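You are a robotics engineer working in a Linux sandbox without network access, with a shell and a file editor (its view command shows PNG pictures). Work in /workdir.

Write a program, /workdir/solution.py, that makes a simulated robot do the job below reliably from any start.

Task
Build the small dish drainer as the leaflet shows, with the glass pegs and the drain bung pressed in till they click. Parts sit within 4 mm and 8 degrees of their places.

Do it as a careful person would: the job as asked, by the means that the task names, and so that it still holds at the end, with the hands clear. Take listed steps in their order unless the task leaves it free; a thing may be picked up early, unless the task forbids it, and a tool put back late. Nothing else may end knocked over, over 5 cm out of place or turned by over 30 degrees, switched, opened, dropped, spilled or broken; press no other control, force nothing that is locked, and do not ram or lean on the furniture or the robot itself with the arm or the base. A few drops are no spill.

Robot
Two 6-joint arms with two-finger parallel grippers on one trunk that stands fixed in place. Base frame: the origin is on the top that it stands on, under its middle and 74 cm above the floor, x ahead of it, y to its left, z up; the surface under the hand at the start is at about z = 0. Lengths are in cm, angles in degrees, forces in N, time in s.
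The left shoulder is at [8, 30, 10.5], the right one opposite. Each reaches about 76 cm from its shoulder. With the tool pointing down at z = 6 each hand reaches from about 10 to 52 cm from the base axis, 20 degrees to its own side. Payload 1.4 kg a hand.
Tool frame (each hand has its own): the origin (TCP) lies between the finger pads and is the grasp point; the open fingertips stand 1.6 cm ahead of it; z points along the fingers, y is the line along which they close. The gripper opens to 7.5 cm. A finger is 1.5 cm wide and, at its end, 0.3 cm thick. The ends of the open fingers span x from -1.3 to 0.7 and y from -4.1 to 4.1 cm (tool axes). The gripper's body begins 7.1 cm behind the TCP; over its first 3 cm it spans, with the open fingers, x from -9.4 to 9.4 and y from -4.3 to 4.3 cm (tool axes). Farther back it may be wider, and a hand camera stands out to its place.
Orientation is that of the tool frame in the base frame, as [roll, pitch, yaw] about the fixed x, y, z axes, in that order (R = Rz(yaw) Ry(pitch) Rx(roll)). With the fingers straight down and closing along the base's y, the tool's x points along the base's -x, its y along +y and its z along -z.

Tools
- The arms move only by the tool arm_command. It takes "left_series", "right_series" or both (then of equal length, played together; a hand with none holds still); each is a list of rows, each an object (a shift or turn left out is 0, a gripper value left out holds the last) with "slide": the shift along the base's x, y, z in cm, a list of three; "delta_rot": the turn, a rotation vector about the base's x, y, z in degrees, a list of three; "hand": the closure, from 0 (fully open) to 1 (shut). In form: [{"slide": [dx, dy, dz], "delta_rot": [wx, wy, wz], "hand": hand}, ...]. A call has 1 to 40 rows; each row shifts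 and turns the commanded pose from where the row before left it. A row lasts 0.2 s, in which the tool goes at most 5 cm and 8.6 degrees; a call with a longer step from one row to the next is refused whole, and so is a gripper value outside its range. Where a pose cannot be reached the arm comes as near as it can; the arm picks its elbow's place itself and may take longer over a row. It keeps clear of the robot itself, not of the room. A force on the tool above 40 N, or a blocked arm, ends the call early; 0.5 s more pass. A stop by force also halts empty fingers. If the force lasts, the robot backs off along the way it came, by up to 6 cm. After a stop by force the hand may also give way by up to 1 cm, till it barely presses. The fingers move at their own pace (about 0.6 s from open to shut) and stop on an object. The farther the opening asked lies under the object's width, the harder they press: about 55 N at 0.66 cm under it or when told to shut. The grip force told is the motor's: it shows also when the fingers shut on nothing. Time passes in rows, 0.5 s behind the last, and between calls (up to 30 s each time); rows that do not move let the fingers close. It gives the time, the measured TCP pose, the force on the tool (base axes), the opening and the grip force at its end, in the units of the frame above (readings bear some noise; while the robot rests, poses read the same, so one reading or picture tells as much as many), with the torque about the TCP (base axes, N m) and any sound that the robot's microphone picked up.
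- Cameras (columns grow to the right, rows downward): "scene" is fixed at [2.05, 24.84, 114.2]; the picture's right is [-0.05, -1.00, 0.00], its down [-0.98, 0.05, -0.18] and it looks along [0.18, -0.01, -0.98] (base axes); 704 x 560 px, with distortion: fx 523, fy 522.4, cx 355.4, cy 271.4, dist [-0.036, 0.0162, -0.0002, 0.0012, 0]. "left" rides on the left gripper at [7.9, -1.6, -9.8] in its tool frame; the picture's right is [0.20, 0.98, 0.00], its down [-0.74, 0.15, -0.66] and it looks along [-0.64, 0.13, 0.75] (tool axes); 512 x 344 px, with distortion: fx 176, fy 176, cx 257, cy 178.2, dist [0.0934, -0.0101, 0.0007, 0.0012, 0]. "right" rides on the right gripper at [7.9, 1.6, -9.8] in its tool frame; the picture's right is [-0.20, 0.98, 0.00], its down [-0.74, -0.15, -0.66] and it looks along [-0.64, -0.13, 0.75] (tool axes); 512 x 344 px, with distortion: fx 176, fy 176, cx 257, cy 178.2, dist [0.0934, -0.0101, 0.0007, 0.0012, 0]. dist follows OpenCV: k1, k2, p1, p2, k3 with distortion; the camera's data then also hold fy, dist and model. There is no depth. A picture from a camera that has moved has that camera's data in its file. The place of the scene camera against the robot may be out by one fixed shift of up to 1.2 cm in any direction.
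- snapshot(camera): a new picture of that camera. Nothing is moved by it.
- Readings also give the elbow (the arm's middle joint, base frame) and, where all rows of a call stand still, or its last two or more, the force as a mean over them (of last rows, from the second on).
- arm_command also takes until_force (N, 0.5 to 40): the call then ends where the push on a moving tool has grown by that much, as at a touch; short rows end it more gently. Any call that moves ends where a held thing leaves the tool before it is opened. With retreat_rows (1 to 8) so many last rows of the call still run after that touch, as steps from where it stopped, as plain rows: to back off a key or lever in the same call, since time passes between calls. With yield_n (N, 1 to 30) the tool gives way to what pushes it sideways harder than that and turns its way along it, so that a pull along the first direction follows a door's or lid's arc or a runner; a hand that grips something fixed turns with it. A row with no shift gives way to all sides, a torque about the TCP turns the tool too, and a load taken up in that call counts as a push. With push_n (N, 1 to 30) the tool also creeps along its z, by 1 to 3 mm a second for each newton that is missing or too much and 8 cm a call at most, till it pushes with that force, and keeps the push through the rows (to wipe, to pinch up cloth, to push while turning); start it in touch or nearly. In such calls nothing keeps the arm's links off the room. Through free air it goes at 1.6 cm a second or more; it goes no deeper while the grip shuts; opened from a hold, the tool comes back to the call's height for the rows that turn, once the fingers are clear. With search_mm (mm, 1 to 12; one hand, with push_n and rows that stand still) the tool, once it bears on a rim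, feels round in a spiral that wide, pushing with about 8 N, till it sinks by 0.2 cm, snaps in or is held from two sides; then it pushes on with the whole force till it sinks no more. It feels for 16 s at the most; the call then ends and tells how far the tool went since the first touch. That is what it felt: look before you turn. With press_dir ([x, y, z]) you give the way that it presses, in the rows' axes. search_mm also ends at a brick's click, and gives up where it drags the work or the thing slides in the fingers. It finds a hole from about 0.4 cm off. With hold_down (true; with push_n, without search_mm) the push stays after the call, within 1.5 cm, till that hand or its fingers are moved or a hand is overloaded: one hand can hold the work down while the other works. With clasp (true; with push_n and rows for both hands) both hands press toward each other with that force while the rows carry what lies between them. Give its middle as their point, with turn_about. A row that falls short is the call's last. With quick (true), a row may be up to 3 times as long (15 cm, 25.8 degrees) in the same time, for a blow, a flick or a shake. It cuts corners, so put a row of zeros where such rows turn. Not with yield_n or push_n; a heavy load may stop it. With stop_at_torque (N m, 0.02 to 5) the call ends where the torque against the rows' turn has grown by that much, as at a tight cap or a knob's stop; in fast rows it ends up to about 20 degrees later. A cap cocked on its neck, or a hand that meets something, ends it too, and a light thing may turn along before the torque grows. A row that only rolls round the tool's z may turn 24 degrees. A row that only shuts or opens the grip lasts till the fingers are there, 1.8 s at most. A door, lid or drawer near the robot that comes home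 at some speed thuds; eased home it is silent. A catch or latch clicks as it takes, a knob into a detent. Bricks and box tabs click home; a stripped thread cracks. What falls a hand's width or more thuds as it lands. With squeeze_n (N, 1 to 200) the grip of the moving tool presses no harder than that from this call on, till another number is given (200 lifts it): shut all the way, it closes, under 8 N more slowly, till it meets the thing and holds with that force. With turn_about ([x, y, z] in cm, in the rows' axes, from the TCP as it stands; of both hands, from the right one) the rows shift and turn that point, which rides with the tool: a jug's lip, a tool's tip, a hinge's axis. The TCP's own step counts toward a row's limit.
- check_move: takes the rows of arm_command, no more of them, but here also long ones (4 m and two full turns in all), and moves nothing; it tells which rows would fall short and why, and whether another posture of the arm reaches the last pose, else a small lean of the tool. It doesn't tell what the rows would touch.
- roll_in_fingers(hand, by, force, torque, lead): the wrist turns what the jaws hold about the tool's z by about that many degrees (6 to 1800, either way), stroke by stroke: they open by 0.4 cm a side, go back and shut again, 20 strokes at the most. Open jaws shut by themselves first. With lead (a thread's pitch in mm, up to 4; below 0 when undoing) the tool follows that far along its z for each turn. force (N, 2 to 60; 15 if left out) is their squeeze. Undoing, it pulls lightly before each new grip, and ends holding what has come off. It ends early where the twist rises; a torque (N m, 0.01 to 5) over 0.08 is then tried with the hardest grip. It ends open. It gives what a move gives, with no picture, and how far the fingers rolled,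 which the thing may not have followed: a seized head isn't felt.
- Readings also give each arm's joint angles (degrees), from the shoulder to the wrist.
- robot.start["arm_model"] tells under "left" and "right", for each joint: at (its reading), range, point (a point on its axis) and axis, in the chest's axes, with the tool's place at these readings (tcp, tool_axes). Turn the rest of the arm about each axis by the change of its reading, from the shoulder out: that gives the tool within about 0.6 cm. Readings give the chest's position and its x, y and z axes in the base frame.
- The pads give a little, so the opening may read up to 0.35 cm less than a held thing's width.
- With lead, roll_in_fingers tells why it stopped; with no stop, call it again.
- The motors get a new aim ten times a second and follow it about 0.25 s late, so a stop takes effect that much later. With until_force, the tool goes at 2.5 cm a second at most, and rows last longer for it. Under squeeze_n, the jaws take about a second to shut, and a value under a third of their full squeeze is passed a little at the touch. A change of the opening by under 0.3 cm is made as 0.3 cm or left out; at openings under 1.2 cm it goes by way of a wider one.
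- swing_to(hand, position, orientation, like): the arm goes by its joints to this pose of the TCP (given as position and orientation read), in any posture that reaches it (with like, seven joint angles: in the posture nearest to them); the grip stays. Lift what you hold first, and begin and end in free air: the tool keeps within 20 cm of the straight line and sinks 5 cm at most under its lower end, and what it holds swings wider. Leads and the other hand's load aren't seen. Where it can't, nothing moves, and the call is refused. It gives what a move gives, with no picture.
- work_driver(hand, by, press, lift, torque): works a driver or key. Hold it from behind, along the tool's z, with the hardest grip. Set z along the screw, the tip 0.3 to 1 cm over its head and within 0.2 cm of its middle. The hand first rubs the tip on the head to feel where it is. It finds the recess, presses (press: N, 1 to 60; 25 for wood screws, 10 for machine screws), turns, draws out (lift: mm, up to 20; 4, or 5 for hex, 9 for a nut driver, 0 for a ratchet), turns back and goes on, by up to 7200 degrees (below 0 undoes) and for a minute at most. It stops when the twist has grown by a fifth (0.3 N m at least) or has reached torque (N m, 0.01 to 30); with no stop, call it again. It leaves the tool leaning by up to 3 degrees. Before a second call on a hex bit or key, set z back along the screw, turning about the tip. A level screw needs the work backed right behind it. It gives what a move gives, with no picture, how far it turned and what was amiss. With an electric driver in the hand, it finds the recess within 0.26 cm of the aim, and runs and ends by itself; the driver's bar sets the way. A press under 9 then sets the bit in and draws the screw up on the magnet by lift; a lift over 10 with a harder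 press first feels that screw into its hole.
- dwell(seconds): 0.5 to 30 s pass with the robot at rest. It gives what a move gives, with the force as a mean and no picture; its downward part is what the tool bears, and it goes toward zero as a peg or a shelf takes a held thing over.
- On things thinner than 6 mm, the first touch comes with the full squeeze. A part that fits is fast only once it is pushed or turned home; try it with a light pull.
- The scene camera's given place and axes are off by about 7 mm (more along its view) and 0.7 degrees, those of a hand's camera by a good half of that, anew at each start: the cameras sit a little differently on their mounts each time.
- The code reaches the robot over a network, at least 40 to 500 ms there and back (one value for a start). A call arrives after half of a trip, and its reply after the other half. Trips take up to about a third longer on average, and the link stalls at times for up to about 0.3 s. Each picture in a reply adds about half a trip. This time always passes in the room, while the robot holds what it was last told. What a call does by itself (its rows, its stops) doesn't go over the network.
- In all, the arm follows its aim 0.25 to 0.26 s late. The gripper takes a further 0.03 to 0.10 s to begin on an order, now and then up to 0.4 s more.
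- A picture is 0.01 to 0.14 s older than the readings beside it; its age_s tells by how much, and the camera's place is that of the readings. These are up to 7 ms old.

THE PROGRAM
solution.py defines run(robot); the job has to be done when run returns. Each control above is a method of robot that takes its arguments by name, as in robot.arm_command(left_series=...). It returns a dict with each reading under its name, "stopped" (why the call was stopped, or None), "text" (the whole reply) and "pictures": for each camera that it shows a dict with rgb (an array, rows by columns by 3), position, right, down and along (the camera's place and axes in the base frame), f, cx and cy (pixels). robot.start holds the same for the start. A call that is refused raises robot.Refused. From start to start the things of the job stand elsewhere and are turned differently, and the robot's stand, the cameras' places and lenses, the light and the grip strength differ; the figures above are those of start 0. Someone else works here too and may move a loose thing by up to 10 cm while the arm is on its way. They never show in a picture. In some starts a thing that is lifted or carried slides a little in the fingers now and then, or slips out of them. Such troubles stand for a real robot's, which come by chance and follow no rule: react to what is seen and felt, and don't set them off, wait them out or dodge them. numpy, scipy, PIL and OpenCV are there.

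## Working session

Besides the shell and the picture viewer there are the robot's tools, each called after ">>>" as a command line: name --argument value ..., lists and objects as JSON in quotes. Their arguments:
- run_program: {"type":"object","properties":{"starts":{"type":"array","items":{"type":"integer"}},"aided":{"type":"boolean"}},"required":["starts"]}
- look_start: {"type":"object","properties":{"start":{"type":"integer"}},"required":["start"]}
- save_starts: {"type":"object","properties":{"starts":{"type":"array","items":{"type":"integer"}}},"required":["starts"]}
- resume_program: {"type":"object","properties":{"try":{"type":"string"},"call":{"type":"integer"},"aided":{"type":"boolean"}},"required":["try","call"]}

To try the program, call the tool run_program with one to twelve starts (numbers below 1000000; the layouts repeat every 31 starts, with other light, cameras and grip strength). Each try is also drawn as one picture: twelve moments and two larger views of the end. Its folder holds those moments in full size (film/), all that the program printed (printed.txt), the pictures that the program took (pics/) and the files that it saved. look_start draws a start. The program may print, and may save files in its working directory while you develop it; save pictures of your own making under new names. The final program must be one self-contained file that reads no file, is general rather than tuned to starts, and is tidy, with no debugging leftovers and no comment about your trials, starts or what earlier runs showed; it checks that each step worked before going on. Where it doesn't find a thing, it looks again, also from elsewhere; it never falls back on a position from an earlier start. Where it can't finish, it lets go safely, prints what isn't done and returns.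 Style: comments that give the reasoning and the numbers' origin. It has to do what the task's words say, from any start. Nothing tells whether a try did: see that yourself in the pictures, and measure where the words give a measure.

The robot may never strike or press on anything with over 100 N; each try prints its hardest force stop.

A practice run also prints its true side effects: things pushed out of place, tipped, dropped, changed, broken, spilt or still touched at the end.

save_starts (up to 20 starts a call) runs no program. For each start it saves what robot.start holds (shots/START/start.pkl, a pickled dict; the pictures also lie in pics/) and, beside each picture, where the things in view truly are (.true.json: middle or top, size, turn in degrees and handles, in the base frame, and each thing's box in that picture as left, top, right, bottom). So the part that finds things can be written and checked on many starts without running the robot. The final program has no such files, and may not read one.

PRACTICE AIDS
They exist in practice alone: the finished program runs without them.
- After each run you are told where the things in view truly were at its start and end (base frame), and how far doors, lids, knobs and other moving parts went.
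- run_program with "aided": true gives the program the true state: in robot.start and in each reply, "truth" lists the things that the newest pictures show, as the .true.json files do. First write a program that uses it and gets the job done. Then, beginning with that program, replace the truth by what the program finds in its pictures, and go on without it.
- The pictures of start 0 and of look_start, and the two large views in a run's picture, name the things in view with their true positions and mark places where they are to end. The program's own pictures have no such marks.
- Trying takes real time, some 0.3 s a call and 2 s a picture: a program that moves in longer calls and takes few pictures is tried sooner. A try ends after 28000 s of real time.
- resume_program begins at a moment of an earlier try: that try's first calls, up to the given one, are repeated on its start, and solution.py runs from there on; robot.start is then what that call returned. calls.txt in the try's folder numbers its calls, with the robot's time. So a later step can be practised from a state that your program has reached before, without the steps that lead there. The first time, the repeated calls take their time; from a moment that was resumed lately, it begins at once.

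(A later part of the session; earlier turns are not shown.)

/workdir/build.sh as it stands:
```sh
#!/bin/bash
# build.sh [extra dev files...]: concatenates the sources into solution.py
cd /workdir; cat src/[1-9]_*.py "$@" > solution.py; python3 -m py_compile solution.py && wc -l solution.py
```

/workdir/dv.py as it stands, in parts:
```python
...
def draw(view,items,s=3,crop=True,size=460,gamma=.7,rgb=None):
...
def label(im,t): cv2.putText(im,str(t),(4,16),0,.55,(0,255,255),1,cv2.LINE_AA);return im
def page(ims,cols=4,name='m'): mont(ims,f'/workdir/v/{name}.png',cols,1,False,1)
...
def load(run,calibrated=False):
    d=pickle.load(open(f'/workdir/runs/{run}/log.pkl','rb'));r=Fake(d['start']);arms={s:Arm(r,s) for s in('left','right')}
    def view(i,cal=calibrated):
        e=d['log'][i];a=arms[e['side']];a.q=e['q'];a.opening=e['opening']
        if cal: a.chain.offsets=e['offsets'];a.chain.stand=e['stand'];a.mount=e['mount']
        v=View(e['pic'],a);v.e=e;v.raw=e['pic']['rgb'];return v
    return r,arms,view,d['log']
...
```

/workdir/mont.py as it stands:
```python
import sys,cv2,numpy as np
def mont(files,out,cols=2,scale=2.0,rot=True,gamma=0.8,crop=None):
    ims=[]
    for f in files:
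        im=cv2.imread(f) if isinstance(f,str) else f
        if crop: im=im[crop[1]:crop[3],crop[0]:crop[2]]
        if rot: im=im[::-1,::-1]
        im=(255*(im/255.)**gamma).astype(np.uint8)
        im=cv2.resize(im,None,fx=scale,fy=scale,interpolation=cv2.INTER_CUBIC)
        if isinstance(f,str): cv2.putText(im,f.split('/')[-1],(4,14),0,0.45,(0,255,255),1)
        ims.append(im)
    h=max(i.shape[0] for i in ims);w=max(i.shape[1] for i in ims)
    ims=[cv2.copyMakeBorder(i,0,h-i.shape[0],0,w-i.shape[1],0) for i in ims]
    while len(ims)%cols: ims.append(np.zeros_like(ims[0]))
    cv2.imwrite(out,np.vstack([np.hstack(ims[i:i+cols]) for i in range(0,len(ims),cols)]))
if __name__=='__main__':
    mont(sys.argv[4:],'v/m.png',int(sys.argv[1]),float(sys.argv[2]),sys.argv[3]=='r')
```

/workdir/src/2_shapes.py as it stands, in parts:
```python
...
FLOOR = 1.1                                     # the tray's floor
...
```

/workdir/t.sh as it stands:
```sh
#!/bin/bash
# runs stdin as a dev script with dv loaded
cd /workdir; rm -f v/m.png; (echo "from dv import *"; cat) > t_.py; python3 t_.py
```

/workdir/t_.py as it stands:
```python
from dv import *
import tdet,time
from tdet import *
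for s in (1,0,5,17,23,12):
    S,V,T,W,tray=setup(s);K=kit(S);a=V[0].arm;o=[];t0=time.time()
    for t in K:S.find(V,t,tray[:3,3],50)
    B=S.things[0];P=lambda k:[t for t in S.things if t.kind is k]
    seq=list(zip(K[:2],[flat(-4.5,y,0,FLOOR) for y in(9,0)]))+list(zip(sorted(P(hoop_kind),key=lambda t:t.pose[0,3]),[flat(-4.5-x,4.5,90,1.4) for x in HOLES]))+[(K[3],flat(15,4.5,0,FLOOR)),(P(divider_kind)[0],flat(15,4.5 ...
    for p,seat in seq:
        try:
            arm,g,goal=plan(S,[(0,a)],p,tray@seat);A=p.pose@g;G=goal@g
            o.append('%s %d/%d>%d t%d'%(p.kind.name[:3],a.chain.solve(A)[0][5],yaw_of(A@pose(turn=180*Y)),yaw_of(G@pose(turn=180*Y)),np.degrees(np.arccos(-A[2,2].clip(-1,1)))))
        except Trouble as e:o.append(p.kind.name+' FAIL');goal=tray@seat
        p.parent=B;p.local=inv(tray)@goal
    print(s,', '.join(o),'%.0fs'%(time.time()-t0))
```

```bash
cd /workdir && head -52 runs/010_start1/printed.txt | cut -c1-210; cat >> dv.py <<'E'
def fits(run,ids,crop=None,size=460,cols=4,which=None,gamma=.7,bare=False):
    r,arms,view,L=load(run,True);o=[]
    for i in ids:
        v=view(i);F=v.e['fits'];F=F if which is None else [F[k] for k in which if -len(F)<=k<len(F)]
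        o.append(label(draw(v,[] if bare else [(f['rows'],f['pose']) for f in F],size/512,crop or False,size,gamma,v.raw),f"{i} {v.e['tag']}"))
    page(o,cols)
E
./t.sh <<'E'
fits('010_start1',[13,14,18,20,35,36,37,40,52],size=600,cols=3,bare=True)
E
```

```text
cal [0.99 0.99 1.   0.99 0.99 0.98 1.   0.99 0.99 0.86 0.96] [ 0.16  0.55 -0.5   1.7   1.05 -1.94]
rail (array([42.28, 48.11]), 92); rail (array([44.2 , 12.71]), 88); hoop stand (array([22.3 , 63.29]), 175); cup (array([18.91,  4.71]), 94); peg stand (array([35.17,  3.89]), 0); divider stand (array([41.24,  
== rail 21
 pre 1.00 132 [ 0.13 -0.18  0.24  0.03 -0.38  0.11]
 pre 1.00 121 [ 0.15 -0.03  0.18  0.03 -0.27  0.09]
 shut 2.16 [-0.13  0.02  0.   -0.11  0.07 -0.22]
 held 0.90 96 [ 0.08 -0.05  0.23  0.07  0.22  0.18] 2.16 [ 0.1  0.  -1.9]
 v15 tray 0.96 131 held 0.91 110 [ 0.08 -0.04  0.24 -0.12  0.23  0.26] off [-0.01  0.23  4.27 -0.06  0.49  0.29]
 v16 tray 0.84 77 held 0.90 110 [ 0.08 -0.04  0.24 -0.09  0.21  0.24] off [-0.04 -0.09  1.83 -0.24 -0.21 -0.17]
 v17 tray 0.84 74 held 0.89 110 [ 0.08 -0.05  0.24 -0.15  0.25  0.24] off [-0.04  0.05  1.6  -0.18 -0.07 -0.03]
 v18 tray 0.85 73 held 0.89 110 [ 0.08 -0.05  0.24 -0.24  0.28  0.26] off [-0.05 -0.03  1.59 -0.24 -0.04 -0.1 ]
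 >41 t90 l p [35.39 36.13  2.74] z [-0.  0. -1.] F [0.6 0.5 3.6] op 2.16   
 v19 tray 0.94 49 held 0.90 96 [ 0.08 -0.04  0.23  0.18  0.31  0.23] off [-0.03  0.03 -0.17  0.41  0.3   0.21]
 >43 t93 l p [35.39 36.13  2.72] z [-0.  0. -1.] F [-0.7  0.1  6.9] op 2.16 {'push_n': 8, 'press_dir': [0, 0, -1]}  
 v20 tray 0.88 49 held 0.92 96 [ 0.08 -0.03  0.23  0.21  0.3   0.23] off [-0.05  0.03 -0.17  0.44  0.28  0.17]
 >45 t96 l p [35.39 36.13  2.78] z [-0. -0. -1.] F [-0.3  0.1 -0.3] op 3.16   
 placed v21 0.95 200 [-0.06  0.01 -0.09  0.44  0.02  0.02]
== rail 47
 pre 0.95 215 [-0.29 -0.07  0.3  -0.17  0.33 -0.22]
 pre 0.87 187 [-0.08 -0.1   0.27 -0.18  0.28  0.03]
 shut 2.15 [ 0.1   0.04 -0.15  0.19  0.01  0.12]
 held 0.91 114 [-0.04 -0.05  0.32 -0.84 -0.08 -0.06] 2.15 [-0.2  0.7 -2.1]
 v26 tray 0.91 137 held 0.93 121 [-0.09 -0.06  0.28 -0.67  0.17  0.02] off [ 0.18 -0.2   4.35 -0.82  0.08 -0.46]
 v27 tray 0.87 118 held 0.92 120 [-0.06 -0.05  0.3  -0.71  0.05  0.  ] off [-0.04 -0.1   1.61 -0.28  0.01  0.29]
 v28 tray 0.84 121 held 0.92 115 [-0.07 -0.06  0.29 -0.82  0.09 -0.01] off [-0.07  0.01  1.67 -0.22  0.11  0.3 ]
 v29 tray 0.89 121 held 0.92 119 [-0.07 -0.06  0.29 -0.79  0.09 -0.01] off [-0.04 -0.04  1.74  0.12  0.16  0.22]
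 >67 t142 l p [26.27 31.99  2.81] z [ 0.01  0.17 -0.98] F [0.3 1.5 2.8] op 2.15   
 v30 tray 0.85 102 held 0.93 114 [-0.07 -0.05  0.29 -0.59  0.07  0.02] off [ 0.01 -0.04 -0.15  0.23  0.04  0.12]
 >69 t145 l p [26.27 31.98  2.78] z [ 0.01  0.17 -0.98] F [-2.  -0.2  6.1] op 2.15 {'push_n': 8, 'press_dir': [0, 0, -1]}  
 v31 tray 0.85 103 held 0.92 114 [-0.08 -0.05  0.29 -0.57  0.07 -0.  ] off [ 0.01 -0.04 -0.15  0.21  0.06  0.09]
 >71 t148 l p [26.27 31.98  2.81] z [ 0.01  0.17 -0.99] F [0.3 0.6 0.4] op 3.15   
 placed v32 1.00 156 [ 0.04  0.01 -0.14 -0.1   0.1   0.18]
== hoop 73
 pre 0.82 492 [-0.04 -0.03 -0.01 -0.18  0.01 -0.17]
 pre 0.85 443 [-0.02 -0.14  0.07 -0.41  0.01  0.06]
 shut 0.48 [-0.06  0.02  0.   -0.09  0.22  0.16]
 held 0.98 44 [ 0.04  0.07  0.    0.37 -0.26  0.07] 0.48 [-0.1 -2.8 -2.4]
 v37 tray 0.99 124 held 0.84 44 [ 0.28  0.25  0.07  1.53 -1.34  0.14] off [ 0.33  0.33  4.01  1.76 -1.71 -0.22]
 v38 tray 1.00 115 held 0.89 44 [-0.12 -0.    0.04  0.05  0.58 -0.16] off [-0.3  -0.26  1.92 -1.28  1.52 -0.39]
 v39 tray 1.00 118 held 0.87 45 [-0.13  0.1   0.06  0.73  1.37  0.02] off [-0.47 -0.04  2.05 -0.2   1.65 -0.06]
 v40 tray 1.00 122 held 0.88 48 [ 0.17  0.21  0.1   1.44 -0.7   0.38] off [ 0.21  0.14  2.    0.81 -1.84  0.59]
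 >93 t190 l p [29.84 26.03 11.48] z [-0.01  0.01 -1.  ] F [ 3.5 -0.3 31.3] op 0.48   
 v41 tray 0.99 118 held 0.88 42 [ 0.13  0.08  0.09  0.59 -1.06  0.03] off [ 0.62 -0.02  1.17  0.06 -0.79  0.07]
 >95 t193 l p [29.99 26.01 11.99] z [-0.01  0.01 -1.  ] F [ 2.5 -0.9 13.1] op 0.48 {'push_n': 10, 'press_dir': [0, 0, -1]}  
 v42 tray 1.00 123 held 0.84 44 [-0.04  0.08  0.07  0.58 -0.15  0.02] off [ 0.7  -0.06  1.19 -0.22 -0.79  0.03]
 >97 t196 l p [29.93 26.02 12.07] z [-0.01  0.01 -1.  ] F [ 0.7 -0.1  1. ] op 2.57   
 placed v43 0.32 92 [-0.05  0.06  0.   -0.11 -0.11  0.05]
== hoop 99
 pre 0.79 502 [ 0.05 -0.17 -0.08 -0.11 -0.05  0.08]
 pre 0.84 474 [ 0.07 -0.1  -0.01 -0.21  0.09  0.15]
 shut 0.49 [-0.16 -0.    0.21 -0.11  0.46 -0.13]
 held 0.89 45 [ 0.14  0.15 -0.03  0.76 -0.42  0.25] 0.49 [-0.8 -2.  -2.1]
```

View /workdir/v/m.png

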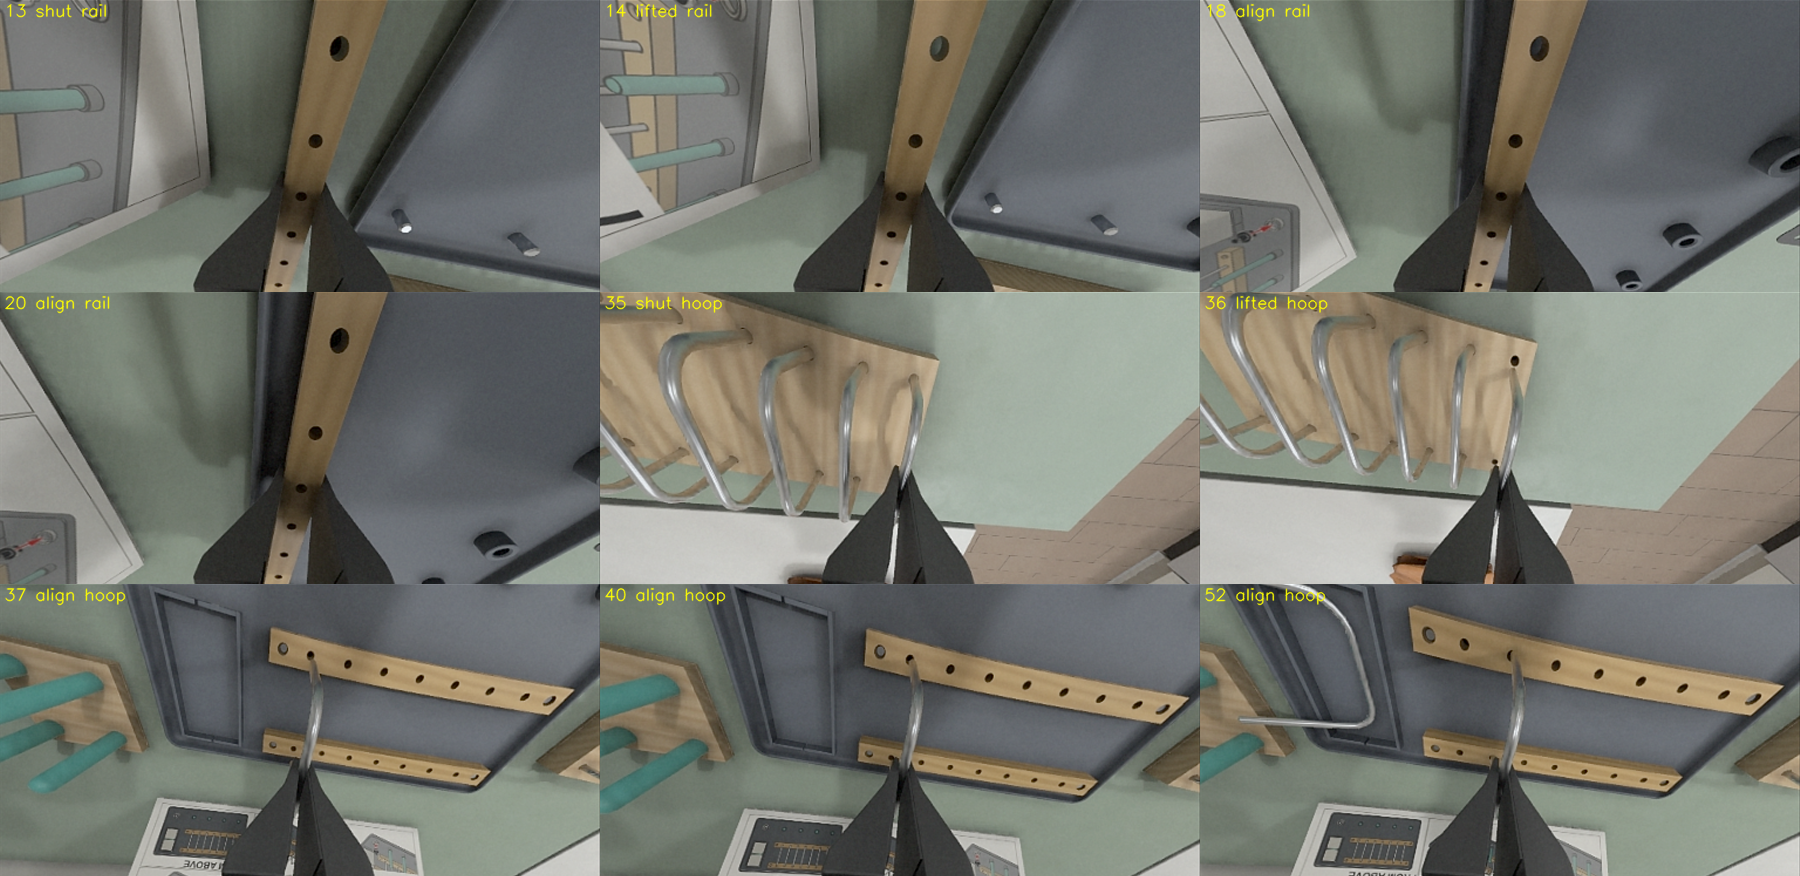

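```bash
cd /workdir
./t.sh <<'E'
r,arms,view,L=load('010_start1',True);o=[]
for i,c in((35,(268,105,130)),(36,(268,105,130)),(37,(268,105,130)),(41,(268,105,130))):
    v=view(i);o.append(label(draw(v,[],1,c,450,.7,v.raw),i))
for i,c in((36,(268,105,130)),(37,(268,105,130)),(40,(268,105,130))):
    v=view(i);f=v.e['fits'][-1];o.append(label(draw(v,[(f['rows'],f['guess']),(f['rows'],f['pose'])],1,c,450,.7,v.raw),i))
v=view(47);o.append(draw(v,[],1,(268,105,130),450,.7,v.raw))
page(o,4)
E
```

```text
(no output)
```

View /workdir/v/m.png

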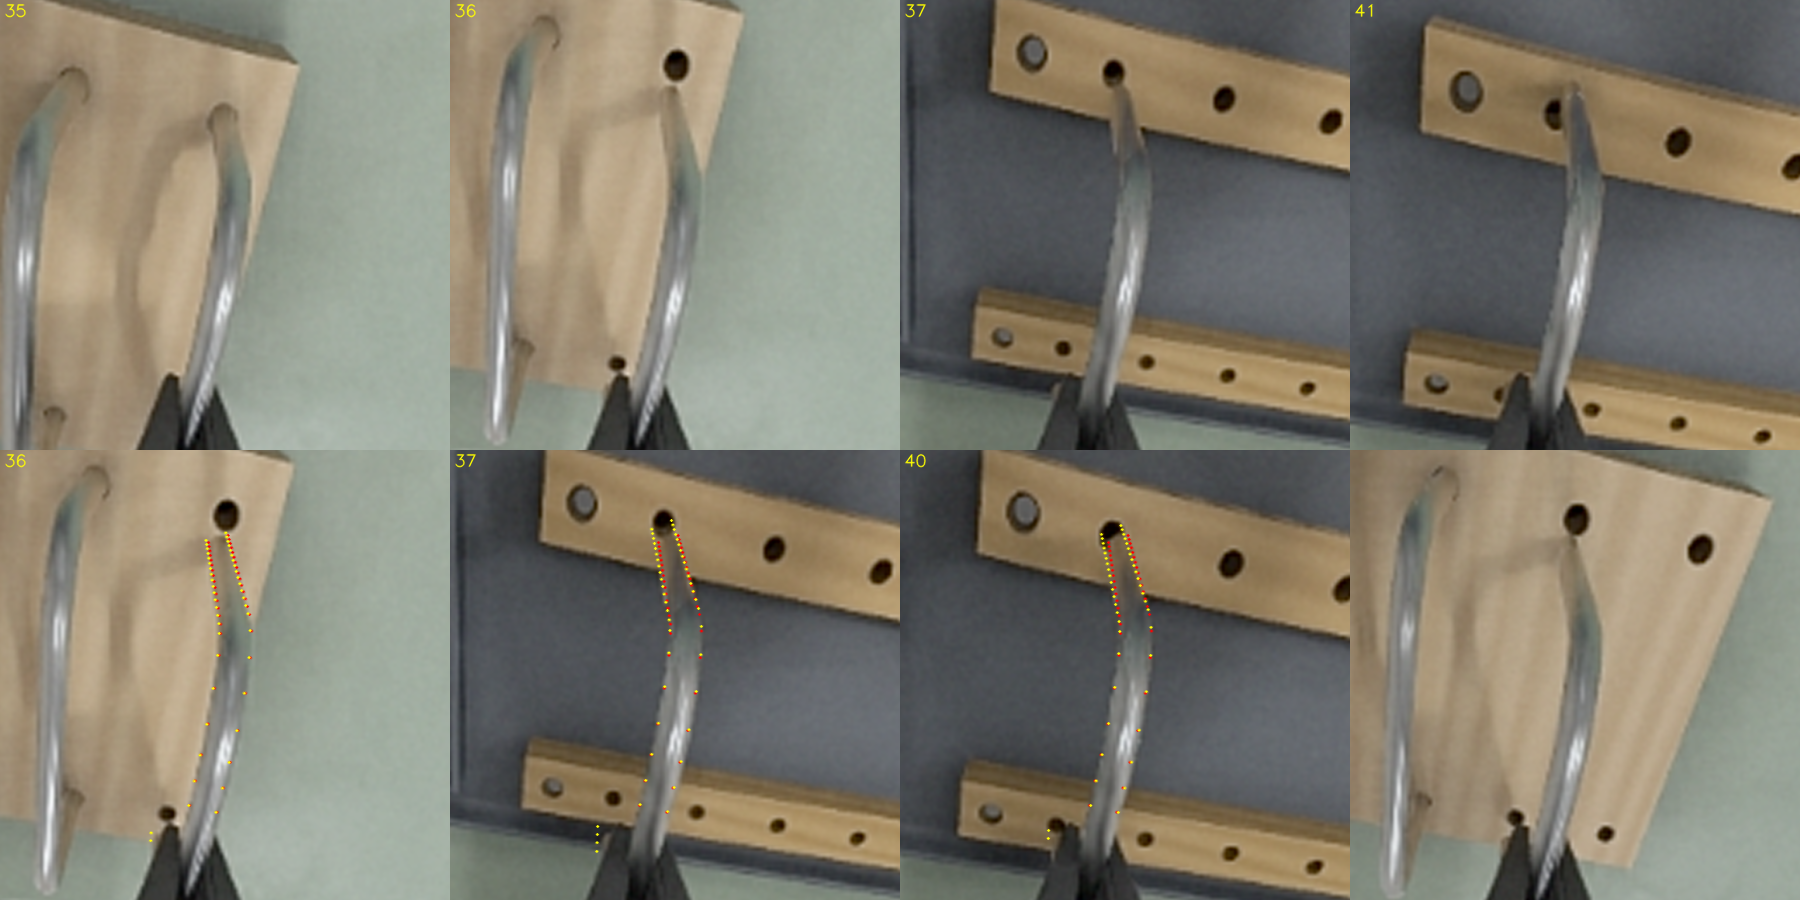

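```bash
cd /workdir && ls && wc -l src/* && cat build.sh t.sh
```

```text
T1.pkl
T2.pkl
T3.pkl
__pycache__
arm1.py
base0.py
base1.py
base2.py
build.sh
cal009.pkl
cal1.py
ctl1.py
devlib.py
dv.py
ex1.py
ex2.py
fing.pkl
fing0.py
fing1.py
geo0.py
gridv.py
kin.py
mont.py
pics
runs
shots
show.py
solution.py
src
start0
t.sh
t_.py
tdet.py
tplan.py
v
vis0.py
zoom.py
  109 src/1_geom.py
  218 src/2_shapes.py
  182 src/3_vision.py
  170 src/4_scene.py
   89 src/5_arm.py
   70 src/6_calib.py
   93 src/7_plan.py
  129 src/8_job.py
   39 src/dev.py
 1099 total
#!/bin/bash
# build.sh [extra dev files...]: concatenates the sources into solution.py
cd /workdir; cat src/[1-9]_*.py "$@" > solution.py; python3 -m py_compile solution.py && wc -l solution.py
#!/bin/bash
# runs stdin as a dev script with dv loaded
cd /workdir; rm -f v/m.png; (echo "from dv import *"; cat) > t_.py; python3 t_.py
```

```bash
cd /workdir && cat src/1_geom.py src/2_shapes.py
```

```text
import itertools

import cv2
import numpy as np
from numpy.linalg import inv, norm
from scipy.spatial.transform import Rotation

# ---------------------------------------------------------------------------------------------
# Poses: 4x4 matrices in cm. Small motions are six numbers: a shift and a turn in degrees.
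# ---------------------------------------------------------------------------------------------

X, Y, Z = np.eye(3)
RAD = np.pi / 180


def unit(v):
    return v / np.maximum(norm(v, axis=-1, keepdims=True), 1e-9)


def pose(shift=(0, 0, 0), turn=(0, 0, 0)):
    T = np.eye(4)
    T[:3, :3] = cv2.Rodrigues(RAD * np.array(turn, float))[0]
    T[:3, 3] = shift
    return T


def flat(x, y, yaw=0, z=0):
    return pose((x, y, z), yaw * Z)


def turn_of(R):
    return Rotation.from_matrix(R[:3, :3]).as_rotvec(degrees=True)


def yaw_of(T):
    return np.arctan2(T[1, 0], T[0, 0]) / RAD


def motion(T):
    return np.r_[T[:3, 3], turn_of(T)]


def carry(T, points):
    return np.asarray(points, float) @ T[:3, :3].T + T[:3, 3]


def shifted(T, shift):
    return pose(shift) @ T


def spread(shift, turn, frame=np.eye(4)):
    """Covariance of a small motion that has these deviations along and about `frame`'s axes."""
    R, t = frame[:3, :3], frame[:3, 3]
    A = np.block([[R, RAD * np.cross(t, R.T).T], [np.zeros((3, 3)), R]])
    return A @ np.diag(np.r_[shift * np.ones(3), turn * np.ones(3)] ** 2) @ A.T


def facing(yaw, lean=(0, 0, 0)):
    """Fingers down, the hand camera looking toward `yaw`; then turned by `lean` (base axes)."""
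    return pose(turn=lean) @ pose(turn=yaw * Z) @ pose(turn=180 * Y)


class Chain:
    """Kinematics from the arm's own description; `offsets` and `stand` correct it."""
    JOINTS = [0, 1, 3, 4, 5, 6]     # the third of the seven readings belongs to no joint
    MARGIN = 3                      # degrees kept from the stops, for corrections

    def __init__(self, model, chest):
        self.home, limits, points, axes = (np.array(model[key], float)[self.JOINTS]
                                           for key in ('at', 'range', 'point', 'axis'))
        self.low, self.high = limits.T
        self.points, self.axes = points + chest, unit(axes)
        self.tool = pose(np.add(model['tcp'], chest), turn_of(np.transpose(model['tool_axes'])))
        self.offsets, self.stand = np.zeros(6), np.eye(4)

    def links(self, q):
        """The tool's pose, and a point and the direction of each joint's axis."""
        T, points, axes = self.stand, [], []
        for point, axis, angle in zip(self.points, self.axes, q + self.offsets - self.home):
            points.append(carry(T, point))
            axes.append(T[:3, :3] @ axis)
            step = pose(turn=angle * axis)
            step[:3, 3] = point - carry(step, point)
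            T = T @ step
        return T @ self.tool, np.array(points), np.array(axes)

    def forward(self, q):
        return self.links(q)[0]

    def solve(self, goal, q=None, pivot=(0, 0, 0), margin=MARGIN):
        """Joints for `goal`, and how far they miss it. At a stop the tool leans about `pivot`."""
        if q is None:
            x, y, _ = goal[:3, 3] - self.points[0]
            q = np.r_[self.axes[0, 2] * np.arctan2(y, x) / RAD, self.home[1:]]
        low, high, aim = self.low + margin, self.high - margin, carry(goal, pivot)
        weight = 0.03               # cm that one degree is worth: the place comes first
        for _ in range(40):
            T, points, axes = self.links(q)
            at = carry(T, pivot)
            off = np.r_[aim - at, turn_of(goal[:3, :3] @ T[:3, :3].T)]
            J = np.vstack([RAD * np.cross(axes, at - points).T, weight * axes.T])
            error = off * np.repeat([1, weight], 3)
            for _ in range(2):
                step = np.linalg.solve(J.T @ J + 2e-5 * np.eye(6), J.T @ error)
                J = J * ~((q <= low) & (step < 0) | (q >= high) & (step > 0))
            if abs(step).max() < 0.005:
                break
            q = np.clip(q + step * min(1, 25 / abs(step).max()), low, high)
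        return q, norm(off[:3]) + norm(off[3:]) / 5


# ---------------------------------------------------------------------------------------------
# Shapes. Sizes were measured from hand-camera pictures of the kit. Every frame has its origin
# in the middle of the thing's underside and z up.
# ---------------------------------------------------------------------------------------------

# Colour weights whose sum over (inside - outside) is positive across an edge of that kind.
ANY = np.zeros(3)
LIGHT = np.ones(3) / 3
DARK = -LIGHT
WOOD = np.array([0.8, 0.0, -0.8])
TEAL = np.array([-1.5, 1.0, 0.5])
GREY = np.array([0.9, -3.0, 2.1])

POINT, TANGENT, FACE, BACK, KIND, RADIUS = (slice(k, k + 3) for k in range(0, 18, 3))


class Outline:
    """Short pieces of edge. Each has the thing's inside on its left, seen from outside.

    A piece shows only while its `face` looks toward the camera and its `back` away from it. With
    a `radius` it stands for the flank of a round bar that runs through its point.
    """

    def __init__(self):
        self.rows = np.zeros((0, 16))

    def add(self, points, tangent, kind, face=(0, 0, 0), back=(0, 0, 0), radius=0):
        rows = np.zeros((len(points), 16))
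        for column, value in zip((POINT, TANGENT, FACE, BACK, KIND, RADIUS),
                                 (points, tangent, face, back, kind, radius)):
            rows[:, column] = value
        self.rows = np.vstack([self.rows, rows])
        return self

    def line(self, a, b, kind, gap=0.5, **more):
        a, b = np.array(a, float), np.array(b, float)
        count = int(norm(b - a) / gap + 0.5) or 1
        along = (np.arange(count)[:, None] + 0.5) / count
        return self.add(a + along * (b - a), unit(b - a), kind, **more)

    def bar(self, a, b, radius, kind, gap=0.5):
        return self.line(a, b, kind, gap, radius=radius).line(b, a, kind, gap, radius=radius)

    def circle(self, centre, radius, kind, count=12, wall=0):
        angle = (np.arange(count) + 0.5) * 2 * np.pi / count
        out = np.stack([np.cos(angle), np.sin(angle), 0 * angle], 1)
        return self.add(centre + radius * out, np.cross(Z, out), kind, face=wall * out)

    def rectangle(self, centre, half, kind, wall=0, corner=0.1, gap=0.5, radius=0):
        """Level sides; `wall` 1 keeps those near the camera, -1 the far ones."""
        corners = np.array([[-1, -1, 0], [1, -1, 0], [1, 1, 0], [-1, 1, 0]]) * (*half, 0) + centre
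        for a, b in zip(corners, np.roll(corners, -1, 0)):
            t = unit(b - a)
            self.line(a + corner * t, b - corner * t, kind, gap,
                      face=wall * np.cross(t, Z), radius=radius)
        return self

    def block(self, size, gap=0.7):
        """A wooden block: its foot and its lit top's edge in front, its top's edge behind."""
        *half, height = size
        self.rectangle(0 * Z, half, WOOD, 1, gap=gap)
        self.rectangle(height * Z, half, LIGHT, 1, gap=gap)
        return self.rectangle(height * Z, half, WOOD, -1, gap=gap)


def carry_rows(T, rows):
    rows = rows.copy()
    for column in (POINT, TANGENT, FACE, BACK):
        rows[:, column] = rows[:, column] @ T[:3, :3].T
    rows[:, POINT] += T[:3, 3]
    return rows


# Half length, half width and height.
TRAY = (20, 12, 2.3)
RAIL = (13.7, 1.1, 1.8)
HOOP = (4.8, 0.3, 9.4)
CUP = (2.8, 5.5, 8.5)
DIVIDER = (2.45, 0.2, 10.5)
PEG = (0.8, 0.8, 10.6)
BUNG = (1.4, 1.4, 2.5)
HOOP_STAND = (11.7, 5.8, 3.0)
DIVIDER_STAND = (3.05, 2.35, 2.2)
PEG_STAND = (4.5, 4.5, 1.5)

FLOOR = 1.1                                     # the tray's floor
PINS = [(x, y, 2.3) for x in (-17.1, 8.1) for y in (0, 9)]
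SOCKETS = [(x, -7.5, 2.3) for x in (-15.5, -8, -0.5, 7)]
RING = (15, -7.5, 1.65)
FRAME = (15, 4.5, 2.1)
HOLES = 3.4 * np.arange(-3, 4)                  # along a rail, and along the hoops' stand
LEG, BAR, WIRE = 4.5, 9.1, 0.26                 # a hoop: half its span, its bar's height, its radius


def tray_outline():
    edges = Outline()
    edges.rectangle(1.9 * Z, (19.75, 11.75), GREY, -1, corner=1.5, gap=0.8, radius=0.25)
    edges.rectangle(0.83 * Z, TRAY[:2], GREY, 1, corner=1.5, gap=0.8)
    for pin in PINS:
        edges.circle(pin, 0.36, LIGHT, 10)
    for socket in SOCKETS:
        edges.circle(socket - 0.1 * Z, 0.53, DARK, 12).circle(socket, 1.0, LIGHT, 18)
    edges.circle(RING, 1.48, LIGHT, 22).circle(RING, 1.05, DARK, 16)
    edges.rectangle(FRAME, (3.19, 5.88), LIGHT, 1, gap=0.6)
    return edges.rectangle(FRAME, (2.92, 5.61), DARK, -1, gap=0.6)


def rail_outline():
    edges = Outline().block(RAIL, 0.5)
    for x in HOLES:
        edges.circle((x, 0, RAIL[2]), 0.32, DARK)
    for x in (-12.6, 12.6):
        edges.circle((x, 0, RAIL[2]), 0.42, DARK)
    return edges


def hoop_outline():
    """Two legs, shoulders of 1.5 cm radius and a level bar."""
    edges, angle = Outline(), np.linspace(0, np.pi / 2, 5)
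    half = np.c_[np.r_[LEG, LEG - 1.5 + 1.5 * np.cos(angle)], np.zeros(6),
                 np.r_[0, BAR - 1.5 + 1.5 * np.sin(angle)]]
    path = np.vstack([half, half[::-1] * (-1, 1, 1)])
    for a, b in zip(path, path[1:]):
        edges.bar(a, b, WIRE, ANY)
    return edges


def cup_outline():
    edges, (a, b, height) = Outline(), CUP
    edges.rectangle(height * Z, (a, b), LIGHT, -1, corner=0.7, gap=0.4)
    edges.rectangle(height * Z, (a - 0.25, b - 0.25), DARK, corner=0.6, gap=0.4)
    return edges.rectangle(0 * Z, (a, b), LIGHT, 1, corner=0.7, gap=0.4)


def divider_outline():
    edges, (a, b, height) = Outline(), DIVIDER
    rim = np.array([(a, 0, 0), (a, 0, height - 0.7), (a - 0.7, 0, height)])
    rim = np.vstack([rim, rim[::-1] * (-1, 1, 1)])
    for side, (start, end) in itertools.product((-1, 1), zip(rim, np.roll(rim, -1, 0))):
        rim_face = np.cross(Y, unit(start - end))
        ends = (start + side * b * Y, end + side * b * Y)
        # An edge is on the silhouette where one of its two faces shows and the other does not.
        edges.line(*ends[::-side], TEAL, face=side * Y, back=rim_face)
        edges.line(*ends[::side], TEAL, face=rim_face, back=side * Y)
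    return edges


def peg_outline():
    edges = Outline()
    for z in np.arange(1.5, 9.5):
        edges.bar(z * Z, (z + 1) * Z, 0.79 - 0.009 * z, TEAL, 0.35)
    return edges


def bung_outline():
    return Outline().circle(1.25 * Z, 1.4, DARK, 32).circle(2.5 * Z, 0.7, ANY, 16)


def box(size, x=0, y=0, z=0):
    """Middle and half widths of a box that stands at this place."""
    a, b, height = size
    return np.array([(x, y, z + height / 2), (a, b, height / 2)])


def sheet(a, b, z, gap=1.0):
    """Points over a level rectangle with these half widths."""
    xs, ys = (np.linspace(-h, h, 1 + int(2 * h / gap + 0.9)) for h in (a, b))
    return np.array([(x, y, z) for x in xs for y in ys])


def border(a, b, z, gap=1.0):
    points = sheet(a, b, z, gap)
    return points[(abs(points[:, :2]) > (a - 0.01, b - 0.01)).any(1)]


class Kind:
    """What a thing is like: its edges, its bulk, and patches (points, colour, weight) by which it
    is first found. It looks the same after a turn by `repeat` degrees."""

    def __init__(self, name, outline, boxes, patches=(), repeat=180):
        self.name, self.outline, self.boxes = name, outline, boxes
        self.patches, self.repeat = patches, repeat


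PEG_SEATS = [flat(x, y, z=0.3) for x in (-2.8, 2.8) for y in (-2.8, 2.8)]

tray_kind = Kind('base', tray_outline(), [box((20, 12, FLOOR))]
                 + [box((20, 0.25, 2.15), y=y) for y in (-11.75, 11.75)]
                 + [box((0.25, 12, 2.15), x=x) for x in (-19.75, 19.75)],
                 [(border(19, 11, 1.5), 'tray', 1), (sheet(16, 8, 1.5, 3), 'tray', 0.5),
                  (border(21.5, 13.5, 1.5), 'tray', -1)])
rail_kind = Kind('rail', rail_outline(), [box(RAIL)],
                 [(sheet(13, 0.5, 1.5), 'rail', 0.6), (border(14.5, 2.5, 1.5), 'rail', -0.6),
                  (np.outer((-13.2, 13.2), X) + 1.5 * Z, 'rail', 0.3),
                  (np.outer((-14.7, 14.7), X) + 1.5 * Z, 'rail', -0.3)])
hoop_kind = Kind('hoop', hoop_outline(), [box((0.3, 0.3, 9.1), x) for x in (-LEG, LEG)]
                 + [box((4.5, 0.3, 0.8), z=8.6)])
cup_kind = Kind('cup', cup_outline(), [box((2.8, 5.5, 0.25))]
                + [box((0.13, 5.5, 8.5), x) for x in (-2.67, 2.67)]
                + [box((2.8, 0.13, 8.5), y=y) for y in (-5.37, 5.37)],
                [(sheet(2.4, 5.1, 8), 'white', 0.5), (sheet(2.4, 5.1, 0.5), 'white', 0.5),
                 (border(4, 6.7, 0), 'table', 0.4), (border(4, 6.7, 8), 'white', -0.5)])
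divider_kind = Kind('divider', divider_outline(), [box(DIVIDER)],
                    [(np.vstack([sheet(2, 0, z) for z in (3.5, 6.5, 9.5)]), 'teal', 1)])
peg_kind = Kind('peg', peg_outline(), [box(PEG)], [(np.outer((3, 6, 9), Z), 'teal', 0.3)], repeat=1)
bung_kind = Kind('bung', bung_outline(), [box((1.4, 1.4, 1.25)), box((0.7, 0.7, 2.5))],
                 [(sheet(0.7, 0.7, 1.2, 0.5), 'black', 1), (border(2.3, 2.3, 1.2), 'black', -1.5),
                  (border(2.3, 2.3, 0), 'table', 0.3)], repeat=1)
hoop_stand_kind = Kind('hoop stand', Outline().block(HOOP_STAND), [box(HOOP_STAND)],
                       [(border(11.1, 5.3, 3), 'wood', 1), (sheet(9, 3, 3, 2), 'wood', 0.3),
                        (border(13, 7.1, 3), 'wood', -0.8)])
divider_stand_kind = Kind('divider stand', Outline().block(DIVIDER_STAND, 0.4), [box(DIVIDER_STAND)],
                          [(border(2.5, 1.8, 2), 'wood', 0.6), (border(4.3, 3.6, 2), 'wood', -0.5)])
peg_stand_kind = Kind('peg stand', Outline().block(PEG_STAND, 0.5), [box(PEG_STAND)],
                      [(border(4, 4, 1.5), 'wood', 1), (sheet(2, 2, 1.5), 'wood', 0.6),
                       (border(5.7, 5.7, 1.5), 'wood', -1)], repeat=90)
```

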